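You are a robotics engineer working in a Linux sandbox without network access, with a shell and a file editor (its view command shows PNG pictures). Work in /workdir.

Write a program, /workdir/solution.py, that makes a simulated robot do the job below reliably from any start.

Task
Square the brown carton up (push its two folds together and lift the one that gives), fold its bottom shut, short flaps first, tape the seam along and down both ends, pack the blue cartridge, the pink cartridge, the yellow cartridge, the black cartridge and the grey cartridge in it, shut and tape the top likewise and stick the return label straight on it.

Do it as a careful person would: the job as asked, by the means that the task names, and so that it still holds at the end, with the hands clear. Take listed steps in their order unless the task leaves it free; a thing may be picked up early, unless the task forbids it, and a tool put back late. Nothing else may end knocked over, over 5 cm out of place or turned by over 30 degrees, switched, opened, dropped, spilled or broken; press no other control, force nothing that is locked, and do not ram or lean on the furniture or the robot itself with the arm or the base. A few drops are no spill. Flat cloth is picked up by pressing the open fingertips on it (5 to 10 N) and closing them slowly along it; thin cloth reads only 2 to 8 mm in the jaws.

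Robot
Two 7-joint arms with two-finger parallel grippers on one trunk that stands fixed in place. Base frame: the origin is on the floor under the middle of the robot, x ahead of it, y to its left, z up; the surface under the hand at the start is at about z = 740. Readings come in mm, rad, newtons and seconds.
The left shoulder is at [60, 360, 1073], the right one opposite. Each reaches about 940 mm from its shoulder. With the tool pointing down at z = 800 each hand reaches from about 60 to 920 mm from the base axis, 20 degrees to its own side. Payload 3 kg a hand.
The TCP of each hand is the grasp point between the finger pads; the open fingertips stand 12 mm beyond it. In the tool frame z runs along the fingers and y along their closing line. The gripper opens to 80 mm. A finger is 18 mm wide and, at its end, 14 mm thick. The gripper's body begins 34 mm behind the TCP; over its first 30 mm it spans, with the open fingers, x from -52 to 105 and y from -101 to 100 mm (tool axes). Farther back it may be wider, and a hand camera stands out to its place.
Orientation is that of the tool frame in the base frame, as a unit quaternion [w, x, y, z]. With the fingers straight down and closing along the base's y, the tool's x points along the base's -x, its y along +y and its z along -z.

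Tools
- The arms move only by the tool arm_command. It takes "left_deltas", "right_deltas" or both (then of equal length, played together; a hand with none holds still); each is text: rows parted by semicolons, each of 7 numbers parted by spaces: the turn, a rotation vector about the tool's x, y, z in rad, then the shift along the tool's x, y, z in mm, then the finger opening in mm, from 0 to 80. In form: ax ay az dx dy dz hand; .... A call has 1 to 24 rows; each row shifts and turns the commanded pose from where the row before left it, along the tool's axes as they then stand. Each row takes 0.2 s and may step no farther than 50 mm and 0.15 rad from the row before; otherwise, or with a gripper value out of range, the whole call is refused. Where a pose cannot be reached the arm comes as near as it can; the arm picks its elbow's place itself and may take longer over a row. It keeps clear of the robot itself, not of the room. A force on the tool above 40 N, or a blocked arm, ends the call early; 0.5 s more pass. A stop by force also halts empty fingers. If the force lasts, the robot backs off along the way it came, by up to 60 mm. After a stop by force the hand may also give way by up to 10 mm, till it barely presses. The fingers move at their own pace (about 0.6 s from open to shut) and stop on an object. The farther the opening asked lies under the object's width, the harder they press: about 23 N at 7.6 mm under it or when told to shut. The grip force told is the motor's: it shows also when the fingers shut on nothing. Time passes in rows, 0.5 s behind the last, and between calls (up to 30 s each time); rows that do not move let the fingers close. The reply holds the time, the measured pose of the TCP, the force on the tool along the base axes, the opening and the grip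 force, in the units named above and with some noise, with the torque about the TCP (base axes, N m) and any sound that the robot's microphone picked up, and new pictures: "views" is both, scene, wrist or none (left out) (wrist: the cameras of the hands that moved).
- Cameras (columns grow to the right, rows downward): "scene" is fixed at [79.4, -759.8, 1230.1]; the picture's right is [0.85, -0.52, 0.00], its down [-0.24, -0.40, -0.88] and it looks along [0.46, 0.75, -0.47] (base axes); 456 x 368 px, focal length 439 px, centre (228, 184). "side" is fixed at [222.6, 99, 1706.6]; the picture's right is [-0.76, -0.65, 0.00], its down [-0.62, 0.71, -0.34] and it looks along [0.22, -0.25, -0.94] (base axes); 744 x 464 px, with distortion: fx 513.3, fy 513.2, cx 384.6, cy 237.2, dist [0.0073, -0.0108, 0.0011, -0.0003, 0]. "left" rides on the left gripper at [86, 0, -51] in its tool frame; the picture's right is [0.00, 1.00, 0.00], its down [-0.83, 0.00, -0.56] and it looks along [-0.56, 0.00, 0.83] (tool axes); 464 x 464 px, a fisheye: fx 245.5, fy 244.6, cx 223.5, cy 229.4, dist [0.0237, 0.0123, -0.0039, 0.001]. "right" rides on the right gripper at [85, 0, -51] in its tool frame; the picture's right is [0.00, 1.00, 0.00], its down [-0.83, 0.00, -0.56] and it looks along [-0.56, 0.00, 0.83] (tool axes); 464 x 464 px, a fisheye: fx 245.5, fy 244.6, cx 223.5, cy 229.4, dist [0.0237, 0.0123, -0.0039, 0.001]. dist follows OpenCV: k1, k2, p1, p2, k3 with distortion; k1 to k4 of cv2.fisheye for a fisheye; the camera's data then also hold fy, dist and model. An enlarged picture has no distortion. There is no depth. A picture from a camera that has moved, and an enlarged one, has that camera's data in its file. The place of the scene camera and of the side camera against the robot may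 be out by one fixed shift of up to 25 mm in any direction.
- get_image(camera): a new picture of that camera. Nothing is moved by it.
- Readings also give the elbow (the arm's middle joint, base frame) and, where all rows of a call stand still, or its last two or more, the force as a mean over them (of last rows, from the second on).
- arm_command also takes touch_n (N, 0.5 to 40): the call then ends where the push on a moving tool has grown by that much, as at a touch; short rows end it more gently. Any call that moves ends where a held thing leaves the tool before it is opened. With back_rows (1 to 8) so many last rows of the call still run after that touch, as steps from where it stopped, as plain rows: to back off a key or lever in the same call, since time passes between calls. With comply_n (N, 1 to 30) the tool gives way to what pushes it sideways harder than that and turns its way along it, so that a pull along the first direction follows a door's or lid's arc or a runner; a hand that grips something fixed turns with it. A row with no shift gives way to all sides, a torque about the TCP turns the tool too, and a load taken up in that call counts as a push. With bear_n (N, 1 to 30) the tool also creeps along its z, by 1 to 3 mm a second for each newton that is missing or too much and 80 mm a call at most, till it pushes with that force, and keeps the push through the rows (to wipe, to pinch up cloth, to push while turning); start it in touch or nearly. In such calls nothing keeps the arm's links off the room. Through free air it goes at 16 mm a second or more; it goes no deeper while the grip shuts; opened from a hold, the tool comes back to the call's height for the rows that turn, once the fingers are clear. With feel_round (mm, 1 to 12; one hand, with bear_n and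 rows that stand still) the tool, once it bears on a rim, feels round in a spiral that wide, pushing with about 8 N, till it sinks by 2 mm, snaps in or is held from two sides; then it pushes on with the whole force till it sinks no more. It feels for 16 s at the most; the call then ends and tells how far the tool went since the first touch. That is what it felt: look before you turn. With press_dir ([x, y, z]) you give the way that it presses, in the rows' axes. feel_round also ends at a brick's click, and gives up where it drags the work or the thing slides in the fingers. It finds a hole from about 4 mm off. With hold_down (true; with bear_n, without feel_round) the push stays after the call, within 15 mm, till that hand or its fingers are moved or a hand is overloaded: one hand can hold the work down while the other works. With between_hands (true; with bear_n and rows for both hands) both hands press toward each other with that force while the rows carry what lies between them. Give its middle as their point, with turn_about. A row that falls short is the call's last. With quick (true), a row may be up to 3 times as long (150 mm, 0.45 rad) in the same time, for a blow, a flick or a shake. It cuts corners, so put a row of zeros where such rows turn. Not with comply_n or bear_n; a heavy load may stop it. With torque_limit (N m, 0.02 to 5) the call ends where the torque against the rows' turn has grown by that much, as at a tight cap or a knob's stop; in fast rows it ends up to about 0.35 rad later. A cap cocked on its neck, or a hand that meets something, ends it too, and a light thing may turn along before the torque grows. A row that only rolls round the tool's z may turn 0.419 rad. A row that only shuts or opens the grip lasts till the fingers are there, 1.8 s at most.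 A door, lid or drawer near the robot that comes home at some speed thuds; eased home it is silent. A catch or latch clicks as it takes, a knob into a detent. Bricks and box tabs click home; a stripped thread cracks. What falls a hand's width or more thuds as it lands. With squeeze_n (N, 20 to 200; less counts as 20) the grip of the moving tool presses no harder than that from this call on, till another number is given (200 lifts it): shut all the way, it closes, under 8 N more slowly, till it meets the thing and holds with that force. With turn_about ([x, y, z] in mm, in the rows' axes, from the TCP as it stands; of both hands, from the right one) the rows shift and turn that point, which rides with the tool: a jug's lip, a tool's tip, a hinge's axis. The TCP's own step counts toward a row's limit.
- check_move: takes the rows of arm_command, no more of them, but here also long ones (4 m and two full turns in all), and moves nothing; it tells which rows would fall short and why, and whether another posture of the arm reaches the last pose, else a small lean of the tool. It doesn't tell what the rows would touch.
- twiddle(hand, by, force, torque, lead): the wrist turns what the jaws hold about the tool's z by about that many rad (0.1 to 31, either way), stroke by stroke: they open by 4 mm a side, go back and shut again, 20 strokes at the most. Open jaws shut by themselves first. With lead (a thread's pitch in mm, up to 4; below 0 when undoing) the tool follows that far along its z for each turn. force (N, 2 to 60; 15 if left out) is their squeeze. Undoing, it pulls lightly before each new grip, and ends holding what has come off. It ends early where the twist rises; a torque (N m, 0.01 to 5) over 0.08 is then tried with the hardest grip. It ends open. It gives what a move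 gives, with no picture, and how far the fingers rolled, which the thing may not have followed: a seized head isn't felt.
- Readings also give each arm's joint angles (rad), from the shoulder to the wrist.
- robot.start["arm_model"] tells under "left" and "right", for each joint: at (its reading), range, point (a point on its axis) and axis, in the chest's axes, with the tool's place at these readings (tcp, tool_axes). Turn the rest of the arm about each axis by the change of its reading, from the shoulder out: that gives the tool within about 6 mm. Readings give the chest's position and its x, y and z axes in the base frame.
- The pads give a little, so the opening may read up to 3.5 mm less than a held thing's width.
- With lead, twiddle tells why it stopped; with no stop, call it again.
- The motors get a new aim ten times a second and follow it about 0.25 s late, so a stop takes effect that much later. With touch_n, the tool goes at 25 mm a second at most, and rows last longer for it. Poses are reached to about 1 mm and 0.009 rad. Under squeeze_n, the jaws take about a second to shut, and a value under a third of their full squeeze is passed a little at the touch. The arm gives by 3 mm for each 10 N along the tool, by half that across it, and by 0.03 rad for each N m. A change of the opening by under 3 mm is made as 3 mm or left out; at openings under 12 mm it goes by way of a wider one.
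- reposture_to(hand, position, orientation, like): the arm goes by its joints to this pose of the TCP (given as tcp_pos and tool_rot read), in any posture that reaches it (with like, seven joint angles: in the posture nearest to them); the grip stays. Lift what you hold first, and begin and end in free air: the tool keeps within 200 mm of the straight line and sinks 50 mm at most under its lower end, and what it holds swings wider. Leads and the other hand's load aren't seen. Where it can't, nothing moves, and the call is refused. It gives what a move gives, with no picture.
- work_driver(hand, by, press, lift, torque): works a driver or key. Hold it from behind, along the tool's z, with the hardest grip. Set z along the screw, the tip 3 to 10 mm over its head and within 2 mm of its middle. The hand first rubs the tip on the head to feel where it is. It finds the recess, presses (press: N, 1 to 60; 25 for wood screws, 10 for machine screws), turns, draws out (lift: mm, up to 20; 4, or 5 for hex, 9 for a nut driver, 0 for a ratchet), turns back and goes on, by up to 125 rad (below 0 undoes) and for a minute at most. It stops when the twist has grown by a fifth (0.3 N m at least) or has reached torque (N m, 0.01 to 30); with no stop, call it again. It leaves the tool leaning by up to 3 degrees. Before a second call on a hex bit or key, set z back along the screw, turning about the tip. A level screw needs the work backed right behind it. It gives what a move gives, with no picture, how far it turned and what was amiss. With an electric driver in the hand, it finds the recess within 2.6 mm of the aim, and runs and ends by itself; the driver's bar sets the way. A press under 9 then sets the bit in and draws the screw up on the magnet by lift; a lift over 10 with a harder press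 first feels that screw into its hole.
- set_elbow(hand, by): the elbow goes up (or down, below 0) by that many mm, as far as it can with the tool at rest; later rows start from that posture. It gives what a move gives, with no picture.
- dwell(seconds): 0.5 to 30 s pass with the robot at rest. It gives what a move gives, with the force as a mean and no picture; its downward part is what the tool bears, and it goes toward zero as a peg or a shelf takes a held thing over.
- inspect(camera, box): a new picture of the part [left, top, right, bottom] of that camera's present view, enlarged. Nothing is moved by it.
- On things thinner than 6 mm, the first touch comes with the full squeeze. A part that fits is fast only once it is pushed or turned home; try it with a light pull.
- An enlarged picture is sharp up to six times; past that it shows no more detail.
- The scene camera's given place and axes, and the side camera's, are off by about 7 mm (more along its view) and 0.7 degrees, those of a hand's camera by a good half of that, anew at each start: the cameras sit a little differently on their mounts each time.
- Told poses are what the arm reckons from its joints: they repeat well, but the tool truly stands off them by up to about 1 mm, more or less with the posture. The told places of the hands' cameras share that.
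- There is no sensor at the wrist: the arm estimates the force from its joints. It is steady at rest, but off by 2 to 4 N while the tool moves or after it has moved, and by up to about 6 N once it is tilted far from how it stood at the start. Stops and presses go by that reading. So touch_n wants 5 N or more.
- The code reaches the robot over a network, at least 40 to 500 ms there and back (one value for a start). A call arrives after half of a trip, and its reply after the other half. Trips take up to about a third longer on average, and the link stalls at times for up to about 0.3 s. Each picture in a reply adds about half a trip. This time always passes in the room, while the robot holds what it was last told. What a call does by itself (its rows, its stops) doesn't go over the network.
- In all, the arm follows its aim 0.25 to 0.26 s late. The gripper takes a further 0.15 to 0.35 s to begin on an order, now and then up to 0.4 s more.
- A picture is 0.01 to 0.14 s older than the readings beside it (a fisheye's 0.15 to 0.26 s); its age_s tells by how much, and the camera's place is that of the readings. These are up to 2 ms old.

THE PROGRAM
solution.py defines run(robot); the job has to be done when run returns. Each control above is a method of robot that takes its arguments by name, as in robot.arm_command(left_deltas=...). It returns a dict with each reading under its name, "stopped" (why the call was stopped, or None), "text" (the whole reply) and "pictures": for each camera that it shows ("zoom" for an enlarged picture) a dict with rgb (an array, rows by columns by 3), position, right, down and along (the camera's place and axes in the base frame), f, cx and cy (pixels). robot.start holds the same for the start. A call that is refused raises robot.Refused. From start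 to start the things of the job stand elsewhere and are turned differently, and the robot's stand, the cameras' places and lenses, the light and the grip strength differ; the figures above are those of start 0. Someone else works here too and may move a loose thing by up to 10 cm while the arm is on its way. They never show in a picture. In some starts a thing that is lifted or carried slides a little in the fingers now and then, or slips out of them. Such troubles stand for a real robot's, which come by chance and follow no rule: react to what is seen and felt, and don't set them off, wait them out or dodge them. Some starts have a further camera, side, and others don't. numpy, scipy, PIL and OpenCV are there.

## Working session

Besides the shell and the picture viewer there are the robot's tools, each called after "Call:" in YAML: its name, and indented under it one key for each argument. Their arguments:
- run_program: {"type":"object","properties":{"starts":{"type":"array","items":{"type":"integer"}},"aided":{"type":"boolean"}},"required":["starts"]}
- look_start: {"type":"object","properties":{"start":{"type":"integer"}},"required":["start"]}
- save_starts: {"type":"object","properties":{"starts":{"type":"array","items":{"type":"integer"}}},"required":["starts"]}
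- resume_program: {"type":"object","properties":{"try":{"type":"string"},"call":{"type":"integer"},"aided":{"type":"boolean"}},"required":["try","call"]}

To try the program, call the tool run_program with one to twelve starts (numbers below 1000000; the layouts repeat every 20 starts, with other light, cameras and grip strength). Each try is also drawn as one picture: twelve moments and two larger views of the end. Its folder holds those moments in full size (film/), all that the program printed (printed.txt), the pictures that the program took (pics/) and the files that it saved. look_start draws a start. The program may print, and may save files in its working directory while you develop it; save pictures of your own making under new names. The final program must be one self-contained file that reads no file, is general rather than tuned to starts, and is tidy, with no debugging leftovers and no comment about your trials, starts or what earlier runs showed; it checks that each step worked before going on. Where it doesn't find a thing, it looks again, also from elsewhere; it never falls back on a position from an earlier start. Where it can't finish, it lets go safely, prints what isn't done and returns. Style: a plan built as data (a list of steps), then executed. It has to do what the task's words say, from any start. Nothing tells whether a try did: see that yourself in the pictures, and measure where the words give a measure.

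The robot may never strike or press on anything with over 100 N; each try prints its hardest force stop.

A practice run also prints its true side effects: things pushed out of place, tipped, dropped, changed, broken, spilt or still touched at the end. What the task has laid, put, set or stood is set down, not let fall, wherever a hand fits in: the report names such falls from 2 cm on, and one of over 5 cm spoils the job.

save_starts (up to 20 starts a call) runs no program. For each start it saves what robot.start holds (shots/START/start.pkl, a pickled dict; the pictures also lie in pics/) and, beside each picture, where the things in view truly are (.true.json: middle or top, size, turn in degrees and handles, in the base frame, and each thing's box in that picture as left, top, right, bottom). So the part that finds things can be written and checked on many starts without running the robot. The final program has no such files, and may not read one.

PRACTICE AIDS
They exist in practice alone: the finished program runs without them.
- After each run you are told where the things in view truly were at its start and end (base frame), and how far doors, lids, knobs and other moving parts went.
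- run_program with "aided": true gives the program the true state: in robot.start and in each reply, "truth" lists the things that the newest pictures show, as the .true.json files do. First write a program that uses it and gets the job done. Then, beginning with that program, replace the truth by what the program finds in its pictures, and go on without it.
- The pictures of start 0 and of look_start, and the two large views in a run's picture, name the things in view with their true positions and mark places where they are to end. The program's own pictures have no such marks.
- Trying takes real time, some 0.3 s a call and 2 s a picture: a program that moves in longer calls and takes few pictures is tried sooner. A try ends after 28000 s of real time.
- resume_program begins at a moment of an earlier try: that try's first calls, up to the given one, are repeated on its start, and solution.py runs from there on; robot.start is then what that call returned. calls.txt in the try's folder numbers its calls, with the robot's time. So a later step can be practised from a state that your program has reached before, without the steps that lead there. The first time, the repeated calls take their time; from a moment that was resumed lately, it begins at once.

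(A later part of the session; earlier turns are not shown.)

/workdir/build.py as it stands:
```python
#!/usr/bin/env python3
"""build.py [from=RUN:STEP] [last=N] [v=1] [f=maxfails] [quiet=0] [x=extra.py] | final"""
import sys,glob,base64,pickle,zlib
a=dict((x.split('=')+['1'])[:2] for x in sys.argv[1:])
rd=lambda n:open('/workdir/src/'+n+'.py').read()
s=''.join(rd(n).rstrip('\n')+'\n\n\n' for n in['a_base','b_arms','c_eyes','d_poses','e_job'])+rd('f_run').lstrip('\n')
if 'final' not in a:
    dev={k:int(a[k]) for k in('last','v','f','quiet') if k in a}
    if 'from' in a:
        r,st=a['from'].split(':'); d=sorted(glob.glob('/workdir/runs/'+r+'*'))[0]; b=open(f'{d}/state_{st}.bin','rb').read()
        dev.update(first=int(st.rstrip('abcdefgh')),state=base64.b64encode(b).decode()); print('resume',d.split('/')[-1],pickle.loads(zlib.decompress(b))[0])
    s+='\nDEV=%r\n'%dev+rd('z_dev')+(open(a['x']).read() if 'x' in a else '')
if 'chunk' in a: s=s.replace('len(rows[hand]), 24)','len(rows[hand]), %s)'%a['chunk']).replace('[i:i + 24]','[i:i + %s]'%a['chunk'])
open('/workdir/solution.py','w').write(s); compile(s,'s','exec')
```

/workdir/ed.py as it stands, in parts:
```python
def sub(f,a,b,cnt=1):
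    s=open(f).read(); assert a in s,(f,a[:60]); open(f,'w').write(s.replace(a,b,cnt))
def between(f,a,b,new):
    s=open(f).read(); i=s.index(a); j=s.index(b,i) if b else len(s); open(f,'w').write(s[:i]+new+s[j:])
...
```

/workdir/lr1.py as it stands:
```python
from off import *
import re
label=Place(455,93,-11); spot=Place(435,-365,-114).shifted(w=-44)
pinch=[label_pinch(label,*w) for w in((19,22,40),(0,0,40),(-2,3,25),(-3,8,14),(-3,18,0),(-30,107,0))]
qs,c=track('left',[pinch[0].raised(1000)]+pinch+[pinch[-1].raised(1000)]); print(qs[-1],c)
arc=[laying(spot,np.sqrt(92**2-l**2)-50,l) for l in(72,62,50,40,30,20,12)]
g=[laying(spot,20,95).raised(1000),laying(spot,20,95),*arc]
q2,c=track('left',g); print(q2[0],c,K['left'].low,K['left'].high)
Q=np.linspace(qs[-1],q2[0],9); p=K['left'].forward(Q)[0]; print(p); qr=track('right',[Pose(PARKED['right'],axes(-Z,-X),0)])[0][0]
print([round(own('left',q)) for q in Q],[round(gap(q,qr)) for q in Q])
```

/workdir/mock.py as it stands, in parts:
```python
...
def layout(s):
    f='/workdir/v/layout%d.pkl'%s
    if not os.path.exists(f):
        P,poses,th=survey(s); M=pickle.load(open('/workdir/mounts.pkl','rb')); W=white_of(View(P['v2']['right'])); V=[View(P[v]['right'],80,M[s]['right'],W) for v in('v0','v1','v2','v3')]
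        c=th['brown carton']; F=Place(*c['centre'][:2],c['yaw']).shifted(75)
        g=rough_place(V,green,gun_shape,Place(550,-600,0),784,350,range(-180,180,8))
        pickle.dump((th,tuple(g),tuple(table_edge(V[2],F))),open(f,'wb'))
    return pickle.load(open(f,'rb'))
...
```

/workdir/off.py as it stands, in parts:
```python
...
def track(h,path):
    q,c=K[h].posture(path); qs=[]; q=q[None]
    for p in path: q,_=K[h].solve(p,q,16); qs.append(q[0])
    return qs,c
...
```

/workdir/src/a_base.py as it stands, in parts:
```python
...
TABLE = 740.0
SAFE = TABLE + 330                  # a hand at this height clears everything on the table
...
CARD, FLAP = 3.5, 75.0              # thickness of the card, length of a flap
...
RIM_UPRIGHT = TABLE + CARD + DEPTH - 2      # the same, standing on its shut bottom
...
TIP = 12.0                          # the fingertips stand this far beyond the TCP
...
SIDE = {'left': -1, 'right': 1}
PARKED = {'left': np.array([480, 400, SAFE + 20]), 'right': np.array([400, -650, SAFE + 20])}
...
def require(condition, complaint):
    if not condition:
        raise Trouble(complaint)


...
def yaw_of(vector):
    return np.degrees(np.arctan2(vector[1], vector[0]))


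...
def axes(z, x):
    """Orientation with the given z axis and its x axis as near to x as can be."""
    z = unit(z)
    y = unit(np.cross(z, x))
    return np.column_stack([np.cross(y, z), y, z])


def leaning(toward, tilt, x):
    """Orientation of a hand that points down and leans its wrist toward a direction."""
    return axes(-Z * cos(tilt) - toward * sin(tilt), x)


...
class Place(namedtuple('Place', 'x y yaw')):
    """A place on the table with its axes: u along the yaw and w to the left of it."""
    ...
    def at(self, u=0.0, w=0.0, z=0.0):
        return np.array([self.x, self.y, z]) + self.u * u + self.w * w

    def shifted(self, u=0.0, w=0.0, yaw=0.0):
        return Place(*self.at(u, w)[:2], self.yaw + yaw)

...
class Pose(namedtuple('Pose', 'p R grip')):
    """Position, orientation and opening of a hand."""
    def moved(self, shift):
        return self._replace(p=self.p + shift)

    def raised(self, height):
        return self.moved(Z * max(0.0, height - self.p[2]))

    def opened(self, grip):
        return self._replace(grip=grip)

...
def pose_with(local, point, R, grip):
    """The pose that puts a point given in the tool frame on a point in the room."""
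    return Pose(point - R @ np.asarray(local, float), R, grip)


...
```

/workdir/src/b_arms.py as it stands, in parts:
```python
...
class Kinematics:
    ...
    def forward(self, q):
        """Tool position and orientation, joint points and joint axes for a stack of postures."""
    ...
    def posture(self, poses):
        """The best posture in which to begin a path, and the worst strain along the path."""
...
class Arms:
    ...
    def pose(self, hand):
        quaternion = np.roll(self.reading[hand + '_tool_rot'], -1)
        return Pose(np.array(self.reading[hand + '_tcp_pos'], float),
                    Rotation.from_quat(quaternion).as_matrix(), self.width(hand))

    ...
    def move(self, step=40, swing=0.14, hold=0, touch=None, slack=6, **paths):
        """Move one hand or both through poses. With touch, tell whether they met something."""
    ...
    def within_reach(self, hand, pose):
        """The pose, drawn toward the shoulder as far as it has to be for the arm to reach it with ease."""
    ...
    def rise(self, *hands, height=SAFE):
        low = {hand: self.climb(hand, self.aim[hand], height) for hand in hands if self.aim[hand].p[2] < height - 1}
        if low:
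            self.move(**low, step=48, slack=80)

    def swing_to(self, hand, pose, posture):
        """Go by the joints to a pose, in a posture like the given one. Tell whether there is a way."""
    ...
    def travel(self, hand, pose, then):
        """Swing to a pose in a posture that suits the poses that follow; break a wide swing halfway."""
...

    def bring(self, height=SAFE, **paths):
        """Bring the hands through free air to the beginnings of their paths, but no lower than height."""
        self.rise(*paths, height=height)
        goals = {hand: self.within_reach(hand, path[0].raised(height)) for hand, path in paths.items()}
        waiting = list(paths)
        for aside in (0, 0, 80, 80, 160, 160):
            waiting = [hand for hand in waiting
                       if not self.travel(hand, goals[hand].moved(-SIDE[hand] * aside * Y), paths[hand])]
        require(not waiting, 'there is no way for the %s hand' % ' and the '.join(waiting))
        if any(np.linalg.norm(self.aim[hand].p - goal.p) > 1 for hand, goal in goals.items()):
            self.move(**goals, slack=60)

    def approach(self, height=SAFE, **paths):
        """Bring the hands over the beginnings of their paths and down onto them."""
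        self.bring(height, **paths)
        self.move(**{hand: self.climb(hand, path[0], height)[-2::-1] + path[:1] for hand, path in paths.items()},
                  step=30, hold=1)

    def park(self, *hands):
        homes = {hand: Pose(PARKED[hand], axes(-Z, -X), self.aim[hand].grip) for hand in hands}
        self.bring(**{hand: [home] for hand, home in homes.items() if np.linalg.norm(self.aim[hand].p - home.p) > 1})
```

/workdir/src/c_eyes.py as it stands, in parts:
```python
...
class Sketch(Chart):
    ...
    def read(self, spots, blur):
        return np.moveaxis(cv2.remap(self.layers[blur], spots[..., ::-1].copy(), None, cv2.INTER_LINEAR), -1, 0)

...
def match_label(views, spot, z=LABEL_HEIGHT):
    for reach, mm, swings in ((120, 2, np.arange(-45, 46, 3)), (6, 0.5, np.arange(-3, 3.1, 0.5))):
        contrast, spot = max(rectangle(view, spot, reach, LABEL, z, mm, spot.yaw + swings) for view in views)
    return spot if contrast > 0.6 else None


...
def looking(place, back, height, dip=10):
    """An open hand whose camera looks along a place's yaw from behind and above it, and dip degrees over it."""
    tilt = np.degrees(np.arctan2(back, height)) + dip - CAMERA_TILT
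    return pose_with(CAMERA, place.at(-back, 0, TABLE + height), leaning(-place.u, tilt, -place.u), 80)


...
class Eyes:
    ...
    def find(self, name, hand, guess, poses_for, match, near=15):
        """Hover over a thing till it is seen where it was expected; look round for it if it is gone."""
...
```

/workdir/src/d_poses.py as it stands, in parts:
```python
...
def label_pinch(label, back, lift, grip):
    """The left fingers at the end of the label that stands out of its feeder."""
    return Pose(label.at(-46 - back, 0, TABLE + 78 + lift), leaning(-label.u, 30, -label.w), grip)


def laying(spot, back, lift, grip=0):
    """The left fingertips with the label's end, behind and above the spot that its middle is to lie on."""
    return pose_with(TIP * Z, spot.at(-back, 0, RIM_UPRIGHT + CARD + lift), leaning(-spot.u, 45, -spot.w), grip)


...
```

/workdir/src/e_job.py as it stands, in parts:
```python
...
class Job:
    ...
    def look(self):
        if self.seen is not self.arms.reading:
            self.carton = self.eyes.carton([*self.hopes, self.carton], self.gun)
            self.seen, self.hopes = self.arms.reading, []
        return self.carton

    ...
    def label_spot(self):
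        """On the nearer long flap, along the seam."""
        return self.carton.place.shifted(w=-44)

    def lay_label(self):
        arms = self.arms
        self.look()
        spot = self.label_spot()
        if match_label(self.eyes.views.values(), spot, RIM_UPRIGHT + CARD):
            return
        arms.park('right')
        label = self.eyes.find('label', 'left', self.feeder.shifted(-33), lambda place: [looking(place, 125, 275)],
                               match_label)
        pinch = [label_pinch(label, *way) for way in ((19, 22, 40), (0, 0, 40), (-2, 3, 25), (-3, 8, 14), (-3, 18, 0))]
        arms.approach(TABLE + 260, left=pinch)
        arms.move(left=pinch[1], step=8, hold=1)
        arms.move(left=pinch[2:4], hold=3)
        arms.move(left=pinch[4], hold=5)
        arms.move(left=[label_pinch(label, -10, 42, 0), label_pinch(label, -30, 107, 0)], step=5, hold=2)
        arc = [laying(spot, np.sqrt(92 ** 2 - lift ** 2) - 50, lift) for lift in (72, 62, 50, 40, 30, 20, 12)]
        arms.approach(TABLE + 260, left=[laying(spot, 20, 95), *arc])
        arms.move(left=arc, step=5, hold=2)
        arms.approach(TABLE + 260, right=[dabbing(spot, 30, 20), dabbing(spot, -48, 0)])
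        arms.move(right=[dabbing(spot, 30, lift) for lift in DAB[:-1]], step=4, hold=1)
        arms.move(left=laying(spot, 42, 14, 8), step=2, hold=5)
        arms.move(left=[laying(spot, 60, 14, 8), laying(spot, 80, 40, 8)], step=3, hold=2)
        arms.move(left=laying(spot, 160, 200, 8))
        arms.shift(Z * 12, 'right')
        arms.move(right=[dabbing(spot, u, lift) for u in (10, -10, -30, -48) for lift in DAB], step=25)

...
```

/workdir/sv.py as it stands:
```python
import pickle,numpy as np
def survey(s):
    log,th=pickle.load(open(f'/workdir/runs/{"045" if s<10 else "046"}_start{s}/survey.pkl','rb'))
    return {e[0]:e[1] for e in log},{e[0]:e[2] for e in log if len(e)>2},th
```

```bash
cd /workdir; grep -n "#24" runs/097_start45/printed.txt; awk '/#24 lay_label/{c++} c==1' runs/097_start45/printed.txt | cut -c1-230 | head -50; python3 lr1.py
```

```text
562:#24 lay_label @572 t1227
591:#24 lay_label @591 t1268
621:#24 lay_label @618 t1306
651:#24 lay_label @645 t1345
#24 lay_label @572 t1227
    572 label NOT FOUND ([452.0, 93.0, 815.0])
   573 r [ 351 -548 1070] F[ 0  0 -2] g79.9  
   574 r [ 400 -650 1090] F[0 0 0] g79.9 RP 
   575 l [ 518 -181 1070] F[-1  2 -2] g79.9  
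   576 l [ 421  103 1070] F[-1  0  1] g79.9 RP 
   577 l [421 103 965] F[0 0 0] g79.9  
    578 label (455 93 -11) err 2.6 0.3 0.0
   579 l [ 420  103 1000] F[0 0 0] g79.9  
   580 l [ 391  105 1000] F[ 1  0 -1] g79.9 RP 
   581 l [391 106 840] F[0 0 0] g40.1  
   582 l [409 101 818] F[ 0  0 -2] g40.1  
   583 l [412 101 826] F[-2  1  1] g14.3  
   584 l [416 100 840] F[ 7  1 12] g1.4/27  
   585 l [439  96 926] F[ 0  0 -2] g0.3/26  
   586 l [ 439   96 1001] F[ 0 -1  0] g0.3/27  
   refused 586 reposture_to left [ 407. -320. 1000.] it found no way there; nothing moved
   refused 586 reposture_to left [ 407. -320. 1000.] it found no way there; nothing moved
   refused 586 reposture_to left [ 407. -240. 1000.] it found no way there; nothing moved
   refused 586 reposture_to left [ 407. -240. 1000.] it found no way there; nothing moved
   refused 586 reposture_to left [ 407. -160. 1000.] it found no way there; nothing moved
   refused 586 reposture_to left [ 407. -160. 1000.] it found no way there; nothing moved
FAILED 586 [('lay_label', 1761), ('approach', 383)]
Could not lay the label on the carton: there is no way for the left hand
   587 l [ 439   96 1000] F[-1  0  0] g14.3  
   588 l [ 440   96 1043] F[-2 -1  0] g14.3  
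   589 l [ 439   97 1048] F[-2 -2 -1] g14.3  
   590 l [ 577  220 1069] F[ 0 -1 -1] g14.3 RP 
   591 l [ 480  400 1090] F[ 0  1 -1] g14.3 RP 
[ 1.82 -0.73 -1.18  2.64 -1.44  0.85 -3.26] 0.8386896707139263
[ 1.01  0.58  0.    1.57  1.    0.77 -0.08] 5.311468007226989e-05 [-2.86 -1.73 -2.86  0.1  -2.86 -0.58 -3.65] [2.86 1.73 2.86 3.04 2.86 3.12 2.08]
[[ 439.29   96.05 1000.  ]
 [ 470.55   88.98 1051.46]
 [ 483.75   59.05 1093.7 ]
 [ 483.87    8.63 1118.62]
 [ 474.87  -56.3  1122.28]
 [ 459.54 -128.08 1105.55]
 [ 440.35 -199.42 1073.87]
 [ 420.77 -264.87 1035.73]
 [ 406.39 -321.08 1000.  ]]
[204, 242, 276, 309, 341, 370, 398, 423, 446] [409, 424, 407, 403, 375, 333, 258, 224, 198]
```

```bash
cd /workdir; for s in 38 40 41 42 43 46 48 49 53; do echo == $s; awk '/#24 lay_label/{c++} /#25/{c++} c==1' runs/097_start$s/printed.txt | grep -E "refused|RP|label" | cut -c1-150; done; cat off.py
```

```text
== 38
#24 lay_label @574 t1219
    574 label NOT FOUND ([513.0, 210.0, 815.0])
   576 r [ 400 -650 1090] F[0 2 0] g79.9 RP 
   578 l [ 482  188 1070] F[ 0 -1 -1] g79.9 RP 
    580 label (513 210 16) err -0.3 -0.2 0.0
   582 l [ 476  200 1070] F[ 1 -2  0] g79.9 RP 
    584 label (514 210 16) err 0.7 0.3 0.0
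   586 l [ 451  193 1001] F[0 0 0] g79.9 RP 
   593 l [ 402 -217 1000] F[1 1 0] g0.2/39 RP 
   597 r [ 385 -271 1000] F[1 0 1] g79.9 RP 
== 40
#24 lay_label @909 t1965
    909 label NOT FOUND ([496.0, 255.0, 815.0])
   911 r [ 400 -650 1090] F[ 1 -1 -1] g79.8 RP 
   913 l [ 462  277 1070] F[ 0 -1 -1] g80.0 RP 
    915 label (498 255 -25) err 1.4 0.9 0.0
   917 l [ 439  283 1000] F[-1 -2 -2] g80.0 RP 
   924 l [ 401 -186 1000] F[1 3 1] g0.2/31 RP 
   928 r [ 386 -239 1000] F[ 2 -1 -2] g79.8 RP 
== 41
#24 lay_label @668 t1543
    668 label NOT FOUND ([462.0, 137.0, 815.0])
   670 r [ 400 -650 1090] F[0 1 1] g79.9 RP 
   672 l [ 421  122 1070] F[0 0 2] g79.9 RP 
    674 label (463 137 12) err 0.6 -0.6 0.0
   676 l [ 399  123 1000] F[0 0 0] g79.9 RP 
   refused 682 reposture_to left [ 405. -281. 1000.] it found no way there; nothing moved
   refused 682 reposture_to left [ 405. -281. 1000.] it found no way there; nothing moved
   refused 682 reposture_to left [ 405. -201. 1000.] it found no way there; nothing moved
   refused 682 reposture_to left [ 405. -201. 1000.] it found no way there; nothing moved
   683 l [ 405 -121 1000] F[1 0 0] g0.2/41 RP 
   688 r [ 384 -333 1000] F[1 0 1] g79.9 RP 
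== 42
#24 lay_label @540 t1274
    540 label NOT FOUND ([484.0, 176.0, 815.0])
   542 r [ 400 -650 1090] F[ 4  2 -1] g80.0 RP 
   544 l [ 447  170 1070] F[-1  0 -4] g80.0 RP 
    546 label (485 176 8) err 0.7 0.1 0.5
   548 l [ 420  166 1000] F[-3  2 -1] g80.0 RP 
   555 l [ 404 -243 1000] F[-2  2  0] g0.3/32 RP 
   559 r [ 384 -296 1000] F[3 0 0] g80.0 RP 
== 43
#24 lay_label @583 t1324
    583 label NOT FOUND ([646.0, 187.0, 815.0])
   585 r [ 400 -650 1090] F[-4  0  1] g80.1 RP 
   587 l [ 612  181 1070] F[-3 -6  2] g80.1 RP 
    589 label (646 188 6) err -0.1 1.0 0.0
   591 l [ 581  181 1000] F[-1 -4  0] g80.1 RP 
   refused 597 reposture_to left [ 545. -214. 1000.] it found no way there; nothing moved
   refused 597 reposture_to left [ 545. -214. 1000.] it found no way there; nothing moved
   598 l [ 545 -134 1000] F[-5 -5  5] g0.3/20 RP 
   603 r [ 531 -267 1001] F[-4 -1 -2] g80.1 RP 
== 46
#24 lay_label @552 t1211
    552 label NOT FOUND ([558.0, 213.0, 815.0])
   554 r [ 401 -650 1090] F[0 1 0] g80.0 RP 
   556 l [ 530  233 1070] F[ 0 -3  2] g80.0 RP 
    558 label (557 213 -24) err -0.8 -0.0 0.0
   560 l [ 498  240 1000] F[ 0 -2  0] g80.0 RP 
   567 l [ 447 -247 1000] F[ 1 -4  1] g0.3/22 RP 
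   571 r [ 430 -299 1000] F[-2  1 -1] g80.0 RP 
== 48
#24 lay_label @561 t1317
    561 label NOT FOUND ([408.0, 146.0, 815.0])
   563 r [ 400 -650 1091] F[-2  3  2] g79.8 RP 
   565 l [ 369  163 1070] F[3 1 1] g79.6 RP 
    567 label (408 146 -4) err -0.2 -0.1 0.5
   569 l [ 370  148 1070] F[2 3 2] g79.6 RP 
    571 label (408 147 -4) err -0.2 0.9 0.5
   573 l [ 343  151 1000] F[4 2 2] g79.6 RP 
   580 l [ 404 -263 1000] F[0 2 1] g0.3/26 RP 
   584 r [ 383 -315 1001] F[0 1 2] g79.8 RP 
== 49
#24 lay_label @649 t1518
    649 label NOT FOUND ([482.0, 180.0, 815.0])
   651 r [ 400 -650 1090] F[1 2 0] g79.9 RP 
   653 l [ 446  166 1070] F[ 0 -2  0] g80.1 RP 
    655 label (482 180 9) err 0.4 -0.0 0.0
   657 l [ 418  170 1000] F[ 1 -2  3] g80.1 RP 
   664 l [ 404 -226 1000] F[-1  0  0] g0.2/41 RP 
   668 r [ 385 -279 1000] F[2 2 0] g79.9 RP 
== 53
#24 lay_label @776 t1782
    776 label NOT FOUND ([417.0, 283.0, 815.0])
   778 r [ 400 -651 1090] F[0 1 0] g79.8 RP 
   780 l [ 375  281 1070] F[ 3  2 -1] g79.6 RP 
    782 label (418 284 6) err 0.8 0.7 0.5
   784 l [ 353  277 1000] F[ 1  2 -1] g79.6 RP 
   791 l [ 398 -134 1000] F[2 2 2] g0.2/28 RP 
   795 r [ 386 -188  999] F[2 1 2] g79.8 RP 
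import sys,pickle,numpy as np
src=''.join(open('/workdir/src/%s.py'%n).read() for n in('a_base','b_arms','d_poses'))
exec(src)
from lib0 import ARM
np.set_printoptions(precision=2,suppress=True,linewidth=200)
K={h:Kinematics(ARM[h],np.array([0,0,1073.])) for h in HANDS}
def spheres(h,q,cap=False):
    p,R,pts,ax=K[h].forward(np.array([q],float)); p,R,pts,ax=p[0],R[0],pts[0],ax[0]
    fore=pts[4]-ax[4]*np.sign(ax[4]@(pts[4]-pts[3]))*384
    chain=[(pts[0]-Z*300,75),(pts[0],75),(pts[2],68),(pts[3],72),(fore,68),((fore+pts[4])/2,62),(pts[4],62),(pts[6],52),(p-100*R[:,2],45)]
    out=[]
    for (a,r),(b,r2) in zip(chain,chain[1:]):
        for t in np.linspace(0,1,max(2,int(np.linalg.norm(b-a)/40))): out.append([*(a+(b-a)*t),r+(r2-r)*t])
    if cap:
        for x,y in((22,0),(-22,0),(0,22),(0,-22)): out.append([*(p+R@[x,y,-270]),26])
        out.append([*(p+R@[0,0,-248]),45])
    for y in(-75,-37,0,37,75): out.append([*(p+R@[0,y,-65]),28])
    out.append([*(p+R@[85,0,-62]),20])
    return np.array(out)
def gap(ql,qr):
    a,b=spheres('left',ql),spheres('right',qr)
    d=np.linalg.norm(a[:,None,:3]-b[None,:,:3],axis=2)-a[:,None,3]-b[None,:,3]
    return d.min()
def own(h,q):
    a=spheres(h,q); c=a[:9]; w=a[-12:]
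    return (np.linalg.norm(c[:,None,:3]-w[None,:,:3],axis=2)-c[:,None,3]-w[None,:,3]).min()
def track(h,path):
    q,c=K[h].posture(path); qs=[]; q=q[None]
    for p in path: q,_=K[h].solve(p,q,16); qs.append(q[0])
    return qs,c
def pair(paths):
    t={h:track(h,paths[h]) for h in paths}; n=max(len(t[h][0]) for h in t)
    g=min(gap(t['left'][0][min(i,len(t['left'][0])-1)],t['right'][0][min(i,len(t['right'][0])-1)]) for i in range(n)) if len(t)>1 else 999
    return [round(float(t[h][1]),1) for h in t],int(g),int(min(own(h,q) for h in t for q in t[h][0]))
if __name__=='__main__':
    print(gap([1.253, 0.972, -0.017, 0.963, -0.602, 1.557, -0.995],[0.204, 0.778, -0.086, 1.182, 1.344, 2.178, 1.515]))
    from sv import survey
    for s in range(20):
        th=survey(s)[2]; g=th.get('green tape gun'); t=th.get('cartridge tray'); lf=th.get('carton leaflet')
        cs=[th[c+' cartridge'] for c in('blue','pink','yellow','black','grey')]
        yl=min(c['centre'][1] for c in cs)-58
        if g:
            P=Place(*g['centre'][:2],g['yaw']).shifted(-84.7,-17); yr=max(P.at(120,25)[1]+52,P.at(-61,10)[1],P.at(223,-32)[1]+12)
        else: yr=np.nan
        print(s,'tray',int(yl),'gun',round(yr),'mid',round((yl+yr)/2),'gap',round(yl-yr)) if g else print(s,'tray',yl)
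```

```bash
cd /workdir; ls runs/097_start45 | head -50 | tr '\n' ' '; sed -n '574p;580p;586,591p' runs/097_start45/calls.txt | cut -c1-420; python3 - <<'E'
import pickle,zlib
for f in('state_24','state_24a'):
    s=pickle.loads(zlib.decompress(open('/workdir/runs/097_start45/%s.bin'%f,'rb').read()))
    print(s[0],s[4]['left_joint angles'],s[4]['right_joint angles'],s[4]['right_tcp_pos'])
E
```

```text
calls.txt film film.png log.pkl pics printed.txt solution.py state_0.bin state_1.bin state_10.bin state_11.bin state_12.bin state_13.bin state_14.bin state_15.bin state_16.bin state_17.bin state_18.bin state_19.bin state_2.bin state_20.bin state_21.bin state_22.bin state_23.bin state_24.bin state_24a.bin state_24b.bin state_24c.bin state_2a.bin state_3.bin state_3a.bin state_4.bin state_4a.bin state_5.bin state_6.bin state_7.bin state_8.bin state_9.bin 574 1232.0 s reposture_to
580 1245.2 s reposture_to
586 1258.6 s arm_command
587 1261.1 s arm_command
588 1262.3 s arm_command
589 1263.2 s arm_command
590 1266.0 s reposture_to
591 1268.8 s reposture_to
572 [0.756, 0.473, 0.049, 1.599, 0.408, 0.965, -1.421] [-0.812, -0.487, 0.072, 2.698, 0.445, 1.101, -2.133] [351.7, -548.2, 1017.7]
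591 [-0.089, -0.4, -0.005, 2.438, -0.002, 1.1, -0.096] [-0.682, -0.319, -0.024, 2.365, -0.005, 1.093, -0.705] [399.6, -650.3, 1090.1]
```

```bash
cd /workdir; cat > xr1.py <<'E'
def extra(job, robot):
    arms = job.arms
    np.set_printoptions(precision=2, suppress=True, linewidth=200)
    label = Place(455, 93, -11); spot = Place(435, -365, -114).shifted(w=-44)
    pinch = [label_pinch(label, *w) for w in ((19, 22, 40), (0, 0, 40), (-2, 3, 25), (-3, 8, 14), (-3, 18, 0))]
    arc = [laying(spot, np.sqrt(92 ** 2 - l ** 2) - 50, l) for l in (72, 62, 50, 40, 30, 20, 12)]
    path = [laying(spot, 20, 95), *arc]
    arms.park('right')
    def start():
        arms.bring(1000, left=pinch)
        arms.move(left=label_pinch(label, -30, 107, 40).raised(1000))
        print('q', np.array(arms.reading['left_joint angles']))
    start()
    goal = path[0].raised(1000).opened(40); K = arms.kinematics['left']
    post = K.posture([goal, *path])[0]; q0 = np.array(arms.reading['left_joint angles'])
    print('direct', arms.swing_to('left', goal, post))
    for n in (2, 3, 4):
        ok = []
        for s in np.linspace(0, 1, n + 1)[1:]:
            q = q0 + (post - q0) * s; p, R = (x[0] for x in K.forward(q[None])[:2])
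            ok.append(arms.swing_to('left', Pose(p, R, 40), q)); print(n, s, p, ok[-1], np.array(arms.reading['left_joint angles']))
        if ok[-1]: break
    try: start()
    except Trouble as e: print(e)
    rows = arms.rows({'left': [goal]}, 45, 0.14)['left']
    print(robot.check_move(left_deltas=';'.join(' '.join('%.5f' % v for v in r) for r in rows))['text'][:600])
    try: arms.move(left=goal)
    except Trouble as e: print(e)
    print('rows', arms.pose('left').p, np.array(arms.reading['left_joint angles']))
E
./build.py last=-1 v=2 quiet=0 x=xr1.py
```

```text
(no output)
```

Call:
run_program:
  starts: [45]
  aided: true

```text
start 45: the program ran to its end; ended at 30 s after 11 calls; force stops 0; side effects: none; picture: runs/098_start45/film.png
truly, at the start (base frame, mm): brown carton middle [534.0, -313.0, 742.0], turned -93.0 degrees; blue cartridge middle [394.0, -69.0, 764.0], turned -87.0 degrees; brown carton inside top [489.0, -310.0, 818.0], turned -93.0 degrees; pink cartridge middle [450.0, -69.0, 764.0], turned -92.0 degrees; yellow cartridge middle [506.0, -68.0, 764.0], turned -88.0 degrees; black cartridge middle [562.0, -67.0, 764.0], turned -86.0 degrees; grey cartridge middle [618.0, -66.0, 764.0], turned -91.0 degrees; return label middle [452.0, 93.0, 815.0], turned -101.0 degrees; label feeder middle [485.0, 87.0, 777.0], turned -101.0 degrees; brown carton left wall middle [536.0, -278.0, 748.0], turned to 2.0 degrees (shut 90.0, open 0.0); brown carton left bottom flap middle [451.0, -273.0, 748.0], turned to 0.0 degrees (shut 90.0, open 0.0); cartridge tray middle [506.0, -68.0, 747.0], turned -89.0 degrees; brown carton front bottom flap middle [445.0, -308.0, 742.0], turned to 0.0 degrees (shut 90.0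, open 0.0); brown carton left top flap middle [620.0, -283.0, 748.0], turned to 0.0 degrees (shut 90.0, open 0.0); brown carton front top flap middle [622.0, -318.0, 742.0], turned to 0.0 degrees (shut 90.0, open 0.0); brown carton back wall middle [525.0, -463.0, 751.0], turned to 178.0 degrees (shut 90.0, open 0.0)
truly, at the end (base frame, mm): brown carton middle [534.0, -313.0, 742.0], turned -93.0 degrees; blue cartridge middle [394.0, -69.0, 764.0], turned -87.0 degrees; brown carton inside top [489.0, -310.0, 818.0], turned -93.0 degrees; pink cartridge middle [450.0, -69.0, 764.0], turned -92.0 degrees; yellow cartridge middle [506.0, -68.0, 764.0], turned -88.0 degrees; black cartridge middle [562.0, -67.0, 764.0], turned -86.0 degrees; grey cartridge middle [618.0, -66.0, 764.0], turned -91.0 degrees; return label middle [452.0, 93.0, 815.0], turned -101.0 degrees; cartridge tray middle [506.0, -68.0, 747.0], turned -89.0 degrees; label feeder middle [485.0, 87.0, 777.0], turned -101.0 degrees; brown carton left bottom flap middle [451.0, -273.0, 748.0], turned to 0.0 degrees (shut 90.0, open 0.0); green tape gun middle [510.0, -695.0, 769.0], turned -27.0 degrees; brown carton left wall middle [536.0, -278.0, 748.0], turned to 2.0 degrees (shut 90.0, open 0.0); brown carton front bottom flap middle [445.0, -308.0, 742.0], turned to 0.0 degrees (shut 90.0, open 0.0); brown carton right bottom flap middle [438.0, -493.0, 744.0], turned to -0.0 degrees (shut 90.0, open 0.0); brown carton left top flap middle [620.0, -283.0, 748.0], turned to 0.0 degrees (shut 90.0, open 0.0)
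truly, parts that move: brown carton left wall turns from 90 (shut) to 0 (open) degrees: 2 at the start, 2 to 2 on the way, 2 at the end; brown carton left bottom flap turns from 90 (shut) to 0 (open) degrees: 0 at the start, 0 to 0 on the way, 0 at the end; brown carton front bottom flap turns from 90 (shut) to 0 (open) degrees: 0 at the start, 0 to 0 on the way, 0 at the end; brown carton left top flap turns from 90 (shut) to 0 (open) degrees: 0 at the start, 0 to 0 on the way, 0 at the end; brown carton front top flap turns from 90 (shut) to 0 (open) degrees: 0 at the start, 0 to 0 on the way, 0 at the end; brown carton back wall turns from 90 (shut) to 0 (open) degrees: 178 at the start, 178 to 178 on the way, 178 at the end; brown carton right bottom flap turns from 90 (shut) to 0 (open) degrees: -0 at the start, -0 to -0 on the way, -0 at the end; brown carton back bottom flap turns from 90 (shut) to 0 (open) degrees: 0 at the start, 0 to 0 on the way, 0 at the end
   1 r [ 516 -331 1070] F[ 0  0 -2] g79.9  
   2 r [ 400 -650 1090] F[ 0  0 -2] g79.9 RP 
   3 l [ 391  105 1000] F[0 0 1] g79.9 RP 
   4 l [ 439   96 1000] F[-1  1  1] g40.1  
q [ 1.67 -0.56 -1.07  2.65 -1.33  0.67 -3.3 ]
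   5 l [ 406 -321 1000] F[ 0  3 -1] g40.1 RP 
direct True
   6 l [ 487  -66 1089] F[ 0  0 -1] g40.1 RP 
2 0.5 [ 487.16  -65.85 1088.71] True [ 1.2   0.01 -0.4   2.11 -0.17  0.72 -1.68]
   7 l [ 407 -321 1000] F[-1  1 -1] g40.1 RP 
2 1.0 [ 406.39 -321.08 1000.  ] True [ 1.05  0.58 -0.05  1.57  1.03  0.79 -0.09]
   8 l [ 391  105 1000] F[0 0 0] g40.1 RP 
   9 l [ 439   96 1000] F[-1  0  0] g40.1  
q [ 1.67 -0.56 -1.08  2.65 -1.33  0.67 -3.29]
left hand would fall short: row 5, 6, 7, 8, 9, 10, 11, 12, 13 (row 5: joint 7 at its end (1 is at the shoulder); short by 11.0 mm and 0.052 rad; another posture of the arm reaches the last pose)
   11 l [ 429  -54 1001] F[-1  2  0] g40.1  
the left hand fell short of its pose
rows [ 429.3  -53.5 1001. ] [ 2.36 -0.95 -1.52  2.4  -1.65  0.71 -3.65]
```

```bash
cd /workdir; cat > xr1.py <<'E'
def extra(job, robot):
    arms = job.arms
    np.set_printoptions(precision=2, suppress=True, linewidth=200)
    label = Place(455, 93, -11); spot = Place(435, -365, -114).shifted(w=-44)
    pinch = [label_pinch(label, *w) for w in ((19, 22, 40), (0, 0, 40), (-2, 3, 25), (-3, 8, 14), (-3, 18, 0))]
    arc = [laying(spot, np.sqrt(92 ** 2 - l ** 2) - 50, l) for l in (72, 62, 50, 40, 30, 20, 12)]
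    path = [laying(spot, 20, 95), *arc]
    arms.park('right')
    arms.approach(TABLE + 260, left=pinch)
    arms.move(left=pinch[1], step=8, hold=1)
    arms.move(left=pinch[2:4], hold=3)
    arms.move(left=pinch[4], hold=5)
    arms.move(left=[label_pinch(label, -10, 42, 0), label_pinch(label, -30, 107, 0)], step=5, hold=2)
    arms.rise('left', height=1000)
    robot.get_image(camera='scene')
    K = arms.kinematics['left']; q0 = np.array(arms.reading['left_joint angles']); home = arms.aim['left']; print(q0)
    def back(): print(' back', arms.swing_to('left', home, q0))
    for z in (1000, 1070):
        goal = path[0].raised(z); post = K.posture([goal, *path])[0]
        ok = arms.swing_to('left', goal, post); print('direct', z, ok)
        if ok: back()
    goal = path[0].raised(1000); post = K.posture([goal, *path])[0]
    for n in (2, 4):
        ok = []
        for s in np.linspace(0, 1, n + 1)[1:]:
            q = q0 + (post - q0) * s; p, R = (x[0] for x in K.forward(q[None])[:2])
            ok.append(arms.swing_to('left', Pose(p, R, 0), q)); print(n, s, p, ok[-1], np.array(arms.reading['left_joint angles']))
        if ok[-1]: break
    robot.get_image(camera='scene')
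E
./build.py last=-1 v=2 quiet=0 x=xr1.py
```

```text
(no output)
```

Call:
run_program:
  starts: [45]
  aided: true

```text
start 45: the program ran to its end; ended at 26 s after 19 calls; force stops 0; side effects: return label is still touched; picture: runs/099_start45/film.png
truly, at the start (base frame, mm): brown carton middle [534.0, -313.0, 742.0], turned -93.0 degrees; blue cartridge middle [394.0, -69.0, 764.0], turned -87.0 degrees; brown carton inside top [489.0, -310.0, 818.0], turned -93.0 degrees; pink cartridge middle [450.0, -69.0, 764.0], turned -92.0 degrees; yellow cartridge middle [506.0, -68.0, 764.0], turned -88.0 degrees; black cartridge middle [562.0, -67.0, 764.0], turned -86.0 degrees; grey cartridge middle [618.0, -66.0, 764.0], turned -91.0 degrees; return label middle [452.0, 93.0, 815.0], turned -101.0 degrees; label feeder middle [485.0, 87.0, 777.0], turned -101.0 degrees; brown carton left wall middle [536.0, -278.0, 748.0], turned to 2.0 degrees (shut 90.0, open 0.0); brown carton left bottom flap middle [451.0, -273.0, 748.0], turned to 0.0 degrees (shut 90.0, open 0.0); cartridge tray middle [506.0, -68.0, 747.0], turned -89.0 degrees; brown carton front bottom flap middle [445.0, -308.0, 742.0], turned to 0.0 degrees (shut 90.0, open 0.0); brown carton left top flap middle [620.0, -283.0, 748.0], turned to 0.0 degrees (shut 90.0, open 0.0); brown carton front top flap middle [622.0, -318.0, 742.0], turned to 0.0 degrees (shut 90.0, open 0.0); brown carton back wall middle [525.0, -463.0, 751.0], turned to 178.0 degrees (shut 90.0, open 0.0)
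truly, at the end (base frame, mm): brown carton middle [534.0, -313.0, 742.0], turned -93.0 degrees; blue cartridge middle [394.0, -69.0, 764.0], turned -87.0 degrees; brown carton inside top [489.0, -310.0, 818.0], turned -93.0 degrees; pink cartridge middle [450.0, -69.0, 764.0], turned -92.0 degrees; yellow cartridge middle [506.0, -68.0, 764.0], turned -88.0 degrees; black cartridge middle [562.0, -67.0, 764.0], turned -86.0 degrees; grey cartridge middle [618.0, -66.0, 764.0], turned -91.0 degrees; return label middle [552.0, -102.0, 976.0], turned -50.0 degrees; cartridge tray middle [506.0, -68.0, 747.0], turned -89.0 degrees; label feeder middle [485.0, 87.0, 777.0], turned -101.0 degrees; brown carton left wall middle [536.0, -278.0, 748.0], turned to 2.0 degrees (shut 90.0, open 0.0); brown carton left bottom flap middle [451.0, -273.0, 748.0], turned to 0.0 degrees (shut 90.0, open 0.0); brown carton left top flap middle [620.0, -283.0, 748.0], turned to 0.0 degrees (shut 90.0, open 0.0); green tape gun middle [510.0, -695.0, 769.0], turned -27.0 degrees; brown carton front bottom flap middle [445.0, -308.0, 742.0], turned to 0.0 degrees (shut 90.0, open 0.0); brown carton front top flap middle [622.0, -318.0, 742.0], turned to 0.0 degrees (shut 90.0, open 0.0)
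truly, parts that move: brown carton left wall turns from 90 (shut) to 0 (open) degrees: 2 at the start, 2 to 2 on the way, 2 at the end; brown carton left bottom flap turns from 90 (shut) to 0 (open) degrees: 0 at the start, 0 to 0 on the way, 0 at the end; brown carton front bottom flap turns from 90 (shut) to 0 (open) degrees: 0 at the start, 0 to 0 on the way, 0 at the end; brown carton left top flap turns from 90 (shut) to 0 (open) degrees: 0 at the start, 0 to 0 on the way, 0 at the end; brown carton front top flap turns from 90 (shut) to 0 (open) degrees: 0 at the start, 0 to 0 on the way, 0 at the end; brown carton back wall turns from 90 (shut) to 0 (open) degrees: 178 at the start, 178 to 178 on the way, 178 at the end; brown carton right bottom flap turns from 90 (shut) to 0 (open) degrees: -0 at the start, -0 to -0 on the way, -0 at the end; brown carton back bottom flap turns from 90 (shut) to 0 (open) degrees: 0 at the start, 0 to 0 on the way, 0 at the end
   1 r [ 516 -331 1070] F[ 0  0 -2] g79.9  
   2 r [ 400 -650 1090] F[ 0  0 -2] g79.9 RP 
   3 l [ 391  106 1000] F[0 0 1] g79.9 RP 
   4 l [391 105 840] F[0 1 0] g40.1  
   5 l [410 102 818] F[0 1 0] g40.1  
   6 l [412 101 826] F[-3  2  1] g14.6  
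   7 l [416 100 841] F[ 6  2 16] g0.7/27  
   8 l [439  96 926] F[ 0  0 -1] g0.3/27  
   9 l [ 440   96 1001] F[-1  0  0] g0.3/27  
[ 2.12  0.59 -1.74  2.28 -2.29 -0.58 -1.9 ]
   refused 10 reposture_to left [ 406. -321. 1000.] it found no way there; nothing moved
direct 1000 False
   refused 10 reposture_to left [ 406. -321. 1070.] it found no way there; nothing moved
direct 1070 False
   refused 10 reposture_to left [ 565. -166. 1009.] it found no way there; nothing moved
2 0.5 [ 565.33 -166.31 1009.29] False [ 2.12  0.59 -1.74  2.28 -2.29 -0.58 -1.9 ]
   refused 10 reposture_to left [ 406. -321. 1000.] it found no way there; nothing moved
2 1.0 [ 406.39 -321.08 1000.  ] False [ 2.12  0.59 -1.74  2.28 -2.29 -0.58 -1.9 ]
   11 l [ 519  -85 1008] F[-1  1  0] g0.3/27 RP 
4 0.25 [ 518.75  -85.5  1008.45] True [ 1.85  0.6  -1.32  2.1  -1.45 -0.26 -1.45]
   refused 11 reposture_to left [ 565. -166. 1009.] it found no way there; nothing moved
4 0.5 [ 565.33 -166.31 1009.29] False [ 1.85  0.6  -1.32  2.1  -1.45 -0.26 -1.45]
   refused 11 reposture_to left [ 531. -215.  964.] it found no way there; nothing moved
4 0.75 [ 531.01 -215.12  963.85] False [ 1.85  0.6  -1.32  2.1  -1.45 -0.26 -1.45]
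   refused 11 reposture_to left [ 406. -321. 1000.] it found no way there; nothing moved
4 1.0 [ 406.39 -321.08 1000.  ] False [ 1.85  0.6  -1.32  2.1  -1.45 -0.26 -1.45]
```

```bash
cd /workdir; cat ed.py; python3 - <<'E'
from ed import *
sub(B,'''    def bring(self, height=SAFE, **paths):
        """Bring the hands through free air to the beginnings of their paths, but no lower than height."""
        self.rise(*paths, height=height)
        goals = {hand: self.within_reach(hand, path[0].raised(height)) for hand, path in paths.items()}
        waiting = list(paths)
        for aside in (0, 0, 80, 80, 160, 160):
            waiting = [hand for hand in waiting
                       if not self.travel(hand, goals[hand].moved(-SIDE[hand] * aside * Y), paths[hand])]
        require(''','''    def home(self, hand):
        return Pose(PARKED[hand], axes(-Z, -X), self.aim[hand].grip)

    def bring(self, height=SAFE, **paths):
        """Bring the hands through free air to the beginnings of their paths, but no lower than height."""
        self.rise(*paths, height=height)
        goals = {hand: self.within_reach(hand, path[0].raised(height)) for hand, path in paths.items()}
        waiting = list(paths)
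        for detour in (False, True):
            for hand in waiting if detour else ():
                self.travel(hand, self.home(hand).raised(height), [self.home(hand)])
            for aside in (0, 0, 80, 80, 160, 160):
                waiting = [hand for hand in waiting
                           if not self.travel(hand, goals[hand].moved(-SIDE[hand] * aside * Y), paths[hand])]
        require(''')
sub(B,'''        homes = {hand: Pose(PARKED[hand], axes(-Z, -X), self.aim[hand].grip) for hand in hands}
        self.bring(**{hand: [home] for hand, home in homes.items() if np.linalg.norm(self.aim[hand].p - home.p) > 1})''','''        self.bring(**{hand: [self.home(hand)] for hand in hands if np.linalg.norm(self.aim[hand].p - PARKED[hand]) > 1})''')
E
cat > lr2.py <<'E'
from off import *
from mock import layout
for n in range(20):
    th,g,e=layout(n); l=th['return label']; label=Place(*l['centre'][:2],l['yaw']+90)
    yl=min(th[c+' cartridge']['centre'][1] for c in('blue','pink','yellow','black','grey'))-58
    sp=(max(e[0]+135,435),yl-240); spot=Place(*sp,0.6*yaw_of(sp)-90).shifted(w=-44)
    out=[]
    for s in(-1,1):
        pin=[Pose(label.at(-46-b,0,TABLE+78+z),leaning(-label.u,30,s*label.w),0) for b,z in((19,180),(19,22),(0,0),(-30,107),(-30,182))]
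        lay=[pose_with(TIP*Z,spot.at(-b,0,RIM_UPRIGHT+CARD+z),leaning(-spot.u,45,s*spot.w),0) for b,z in((20,150),(42,12),(160,200))]
        q,c=track('left',pin); q2,c2=track('left',lay)
        out.append('%.2f %s %.2f q7 %.1f'%(c,q[2].round(1),c2,q2[1][6]))
    print(n,'(%d %d %d)'%label,' | '.join(out))
E
python3 lr2.py
```

```text
def sub(f,a,b,cnt=1):
    s=open(f).read(); assert a in s,(f,a[:60]); open(f,'w').write(s.replace(a,b,cnt))
def between(f,a,b,new):
    s=open(f).read(); i=s.index(a); j=s.index(b,i) if b else len(s); open(f,'w').write(s[:i]+new+s[j:])
A,B,C,D,E,F,ZD=['/workdir/src/%s.py'%n for n in('a_base','b_arms','c_eyes','d_poses','e_job','f_run','z_dev')]
0 (496 255 -25) 0.78 [ 0.7  0.2 -0.4  2.6  2.5  0.2 -1. ] 0.00 q7 -0.6 | 8.31 [ 0.1  0.3  0.   2.9 -0.3 -0.6 -1.6] 0.56 q7 -3.1
1 (462 137 12) 0.34 [ 0.7  0.2 -0.1  2.6 -1.7  0.3 -2.3] 0.00 q7 -0.4 | 0.34 [ 0.7  0.2 -0.1  2.6 -1.7  0.3  0.9] 0.26 q7 -3.1
2 (484 176 8) 0.49 [ 0.8  0.2 -0.4  2.6 -2.   0.2 -2.2] 0.00 q7 -0.5 | 0.45 [ 0.6  0.2 -0.2  2.6 -2.   0.3  0.9] 0.39 q7 -3.1
3 (646 187 6) 2.71 [ 0.4  0.5 -0.1  2.2 -1.7  0.1 -2.7] 0.00 q7 -0.4 | 0.00 [ 0.3  0.5 -0.1  2.2 -1.7  0.1  0.4] 0.19 q7 -3.1
4 (536 235 -6) 1.25 [ 1.9 -0.9 -1.9  2.6 -2.2  0.7 -3.1] 0.00 q7 -0.6 | 0.50 [-0.4  0.3  0.5  2.5 -2.4  0.2  0.8] 0.44 q7 -3.1
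5 (452 94 -11) 0.85 [ 2.3 -0.9 -1.8  2.7 -2.1  0.9 -2.8] 0.00 q7 -0.3 | 0.48 [ 0.7  0.2 -0.2  2.5 -2.2  0.2  1. ] 0.16 q7 -3.1
6 (557 213 -24) 1.32 [ 0.   0.4  0.2  2.7 -0.1 -0.5  1.4] 0.00 q7 -0.4 | 1.04 [ 0.   0.4  0.2  2.7 -0.1 -0.5 -1.7] 0.27 q7 -3.1
7 (565 171 3) 0.93 [ 2.1 -1.2 -1.8  2.5 -2.1  1.1 -3. ] 0.00 q7 -0.4 | 0.14 [ 0.3  0.4 -0.   2.4 -1.9  0.2  0.7] 0.27 q7 -3.1
8 (408 146 -4) 0.95 [ 1.3  0.2 -0.7  2.7 -2.3  0.2 -1.9] 0.00 q7 -0.5 | 0.92 [ 0.9  0.1 -0.3  2.7 -2.2  0.3  1.1] 0.32 q7 -3.1
9 (482 180 9) 0.50 [ 0.8  0.2 -0.3  2.6 -2.   0.2 -2.2] 0.00 q7 -0.5 | 0.47 [ 0.6  0.2 -0.2  2.6 -2.   0.3  0.9] 0.44 q7 -3.1
10 (404 202 -10) 1.31 [-0.9 -0.8  1.9  2.8  2.4  0.4  0.3] 0.00 q7 -0.5 | 21.56 [ 0.6  0.1 -0.2  2.8 -2.6  0.2  1.3] 0.38 q7 -3.1
11 (458 146 -5) 0.91 [ 2.2 -0.7 -1.9  2.7 -2.1  0.8 -2.7] 0.00 q7 -0.4 | 0.63 [ 0.7  0.2 -0.2  2.6 -2.3  0.2  1.1] 0.27 q7 -3.1
12 (470 183 11) 0.52 [ 0.7  0.2 -0.3  2.6 -1.9  0.3 -2.2] 0.00 q7 -0.5 | 0.51 [ 0.6  0.2 -0.2  2.6 -1.9  0.3  0.9] 0.36 q7 -3.1
13 (417 284 6) 1.37 [-1.  -0.8  2.   2.8  2.4  0.4  0.4] 0.00 q7 -0.7 | 30.89 [ 0.5  0.  -0.3  2.8 -2.6  0.3  1.3] 20.96 q7 -3.6
14 (570 178 19) 0.22 [ 0.5  0.4 -0.1  2.4 -1.6  0.3 -2.5] 0.00 q7 -0.5 | 0.04 [ 0.4  0.3 -0.   2.4 -1.6  0.3  0.6] 0.35 q7 -3.1
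15 (408 129 8) 0.59 [ 0.8  0.1 -0.2  2.7 -1.8  0.3 -2.2] 0.00 q7 -0.5 | 0.59 [ 0.8  0.1 -0.2  2.7 -1.8  0.3  1. ] 0.29 q7 -3.1
16 (620 195 -9) 0.46 [ 0.4  0.5 -0.   2.5  0.3 -0.4  1.5] 0.00 q7 -0.3 | 0.52 [ 0.6  0.5 -0.4  2.5 -0.2 -0.4 -1.2] 0.16 q7 -3.1
17 (532 188 0) 0.78 [ 2.1 -1.  -1.9  2.6 -2.1  0.9 -2.9] 0.00 q7 -0.5 | 0.34 [ 0.4  0.3 -0.1  2.4 -2.2  0.2  0.9] 0.34 q7 -3.1
18 (513 210 16) 0.36 [ 0.6  0.2 -0.2  2.5 -1.8  0.2 -2.3] 0.00 q7 -0.6 | 0.33 [ 0.4  0.2 -0.1  2.5 -1.8  0.3  0.8] 0.48 q7 -3.1
19 (422 231 -5) 1.27 [-1.  -0.8  1.9  2.8  2.4  0.4  0.3] 0.00 q7 -0.6 | 17.32 [ 0.5  0.1 -0.2  2.7 -2.6  0.2  1.3] 0.55 q7 -3.1
```

```bash
cd /workdir; python3 - <<'E'
from ed import *
between(E,'    def lay_label(self):','        arc = [laying(','''    def take_label(self):
        arms = self.arms
        label = self.eyes.find('label', 'left', self.feeder.shifted(-33), lambda place: [looking(place, 125, 275)],
                               match_label)
        pinch = [label_pinch(label, *way) for way in ((19, 22, 40), (0, 0, 40), (-2, 3, 25), (-3, 8, 14), (-3, 18, 0))]
        arms.approach(TABLE + 260, left=pinch)
        arms.move(left=pinch[1], step=8, hold=1)
        arms.move(left=pinch[2:4], hold=3)
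        arms.move(left=pinch[4], hold=5)
        arms.move(left=[label_pinch(label, -10, 42, 0), label_pinch(label, -30, 107, 0)], step=5, hold=2)

    def lay_label(self):
        arms = self.arms
        self.look()
        spot = self.label_spot()
        if match_label(self.eyes.views.values(), spot, RIM_UPRIGHT + CARD):
            return
        arms.park('right')
        self.take_label()
''')
E
cat > xr1.py <<'E'
def extra(job, robot):
    arms = job.arms
    np.set_printoptions(precision=1, suppress=True, linewidth=200)
    spot = job.spot.shifted(w=-44)
    arc = [laying(spot, np.sqrt(92 ** 2 - l ** 2) - 50, l) for l in (72, 62, 50, 40, 30, 20, 12)]
    arms.park('right')
    try:
        job.take_label(); q = np.array(arms.reading['left_joint angles']); n = robot.n
        arms.approach(TABLE + 260, left=[laying(spot, 20, 95), *arc])
    except Trouble as e: print('TROUBLE', e)
    r = robot.get_image(camera='left'); P = arms.pose('left')
    print(' ' * 1500)
    print('q', q, 'calls', robot.n - n, [(np.array(t['centre']) - P.p) @ P.R for t in r['truth'] if t['name'] == 'return label'])
E
./build.py last=0 v=2 quiet=0 x=xr1.py
```

```text
(no output)
```

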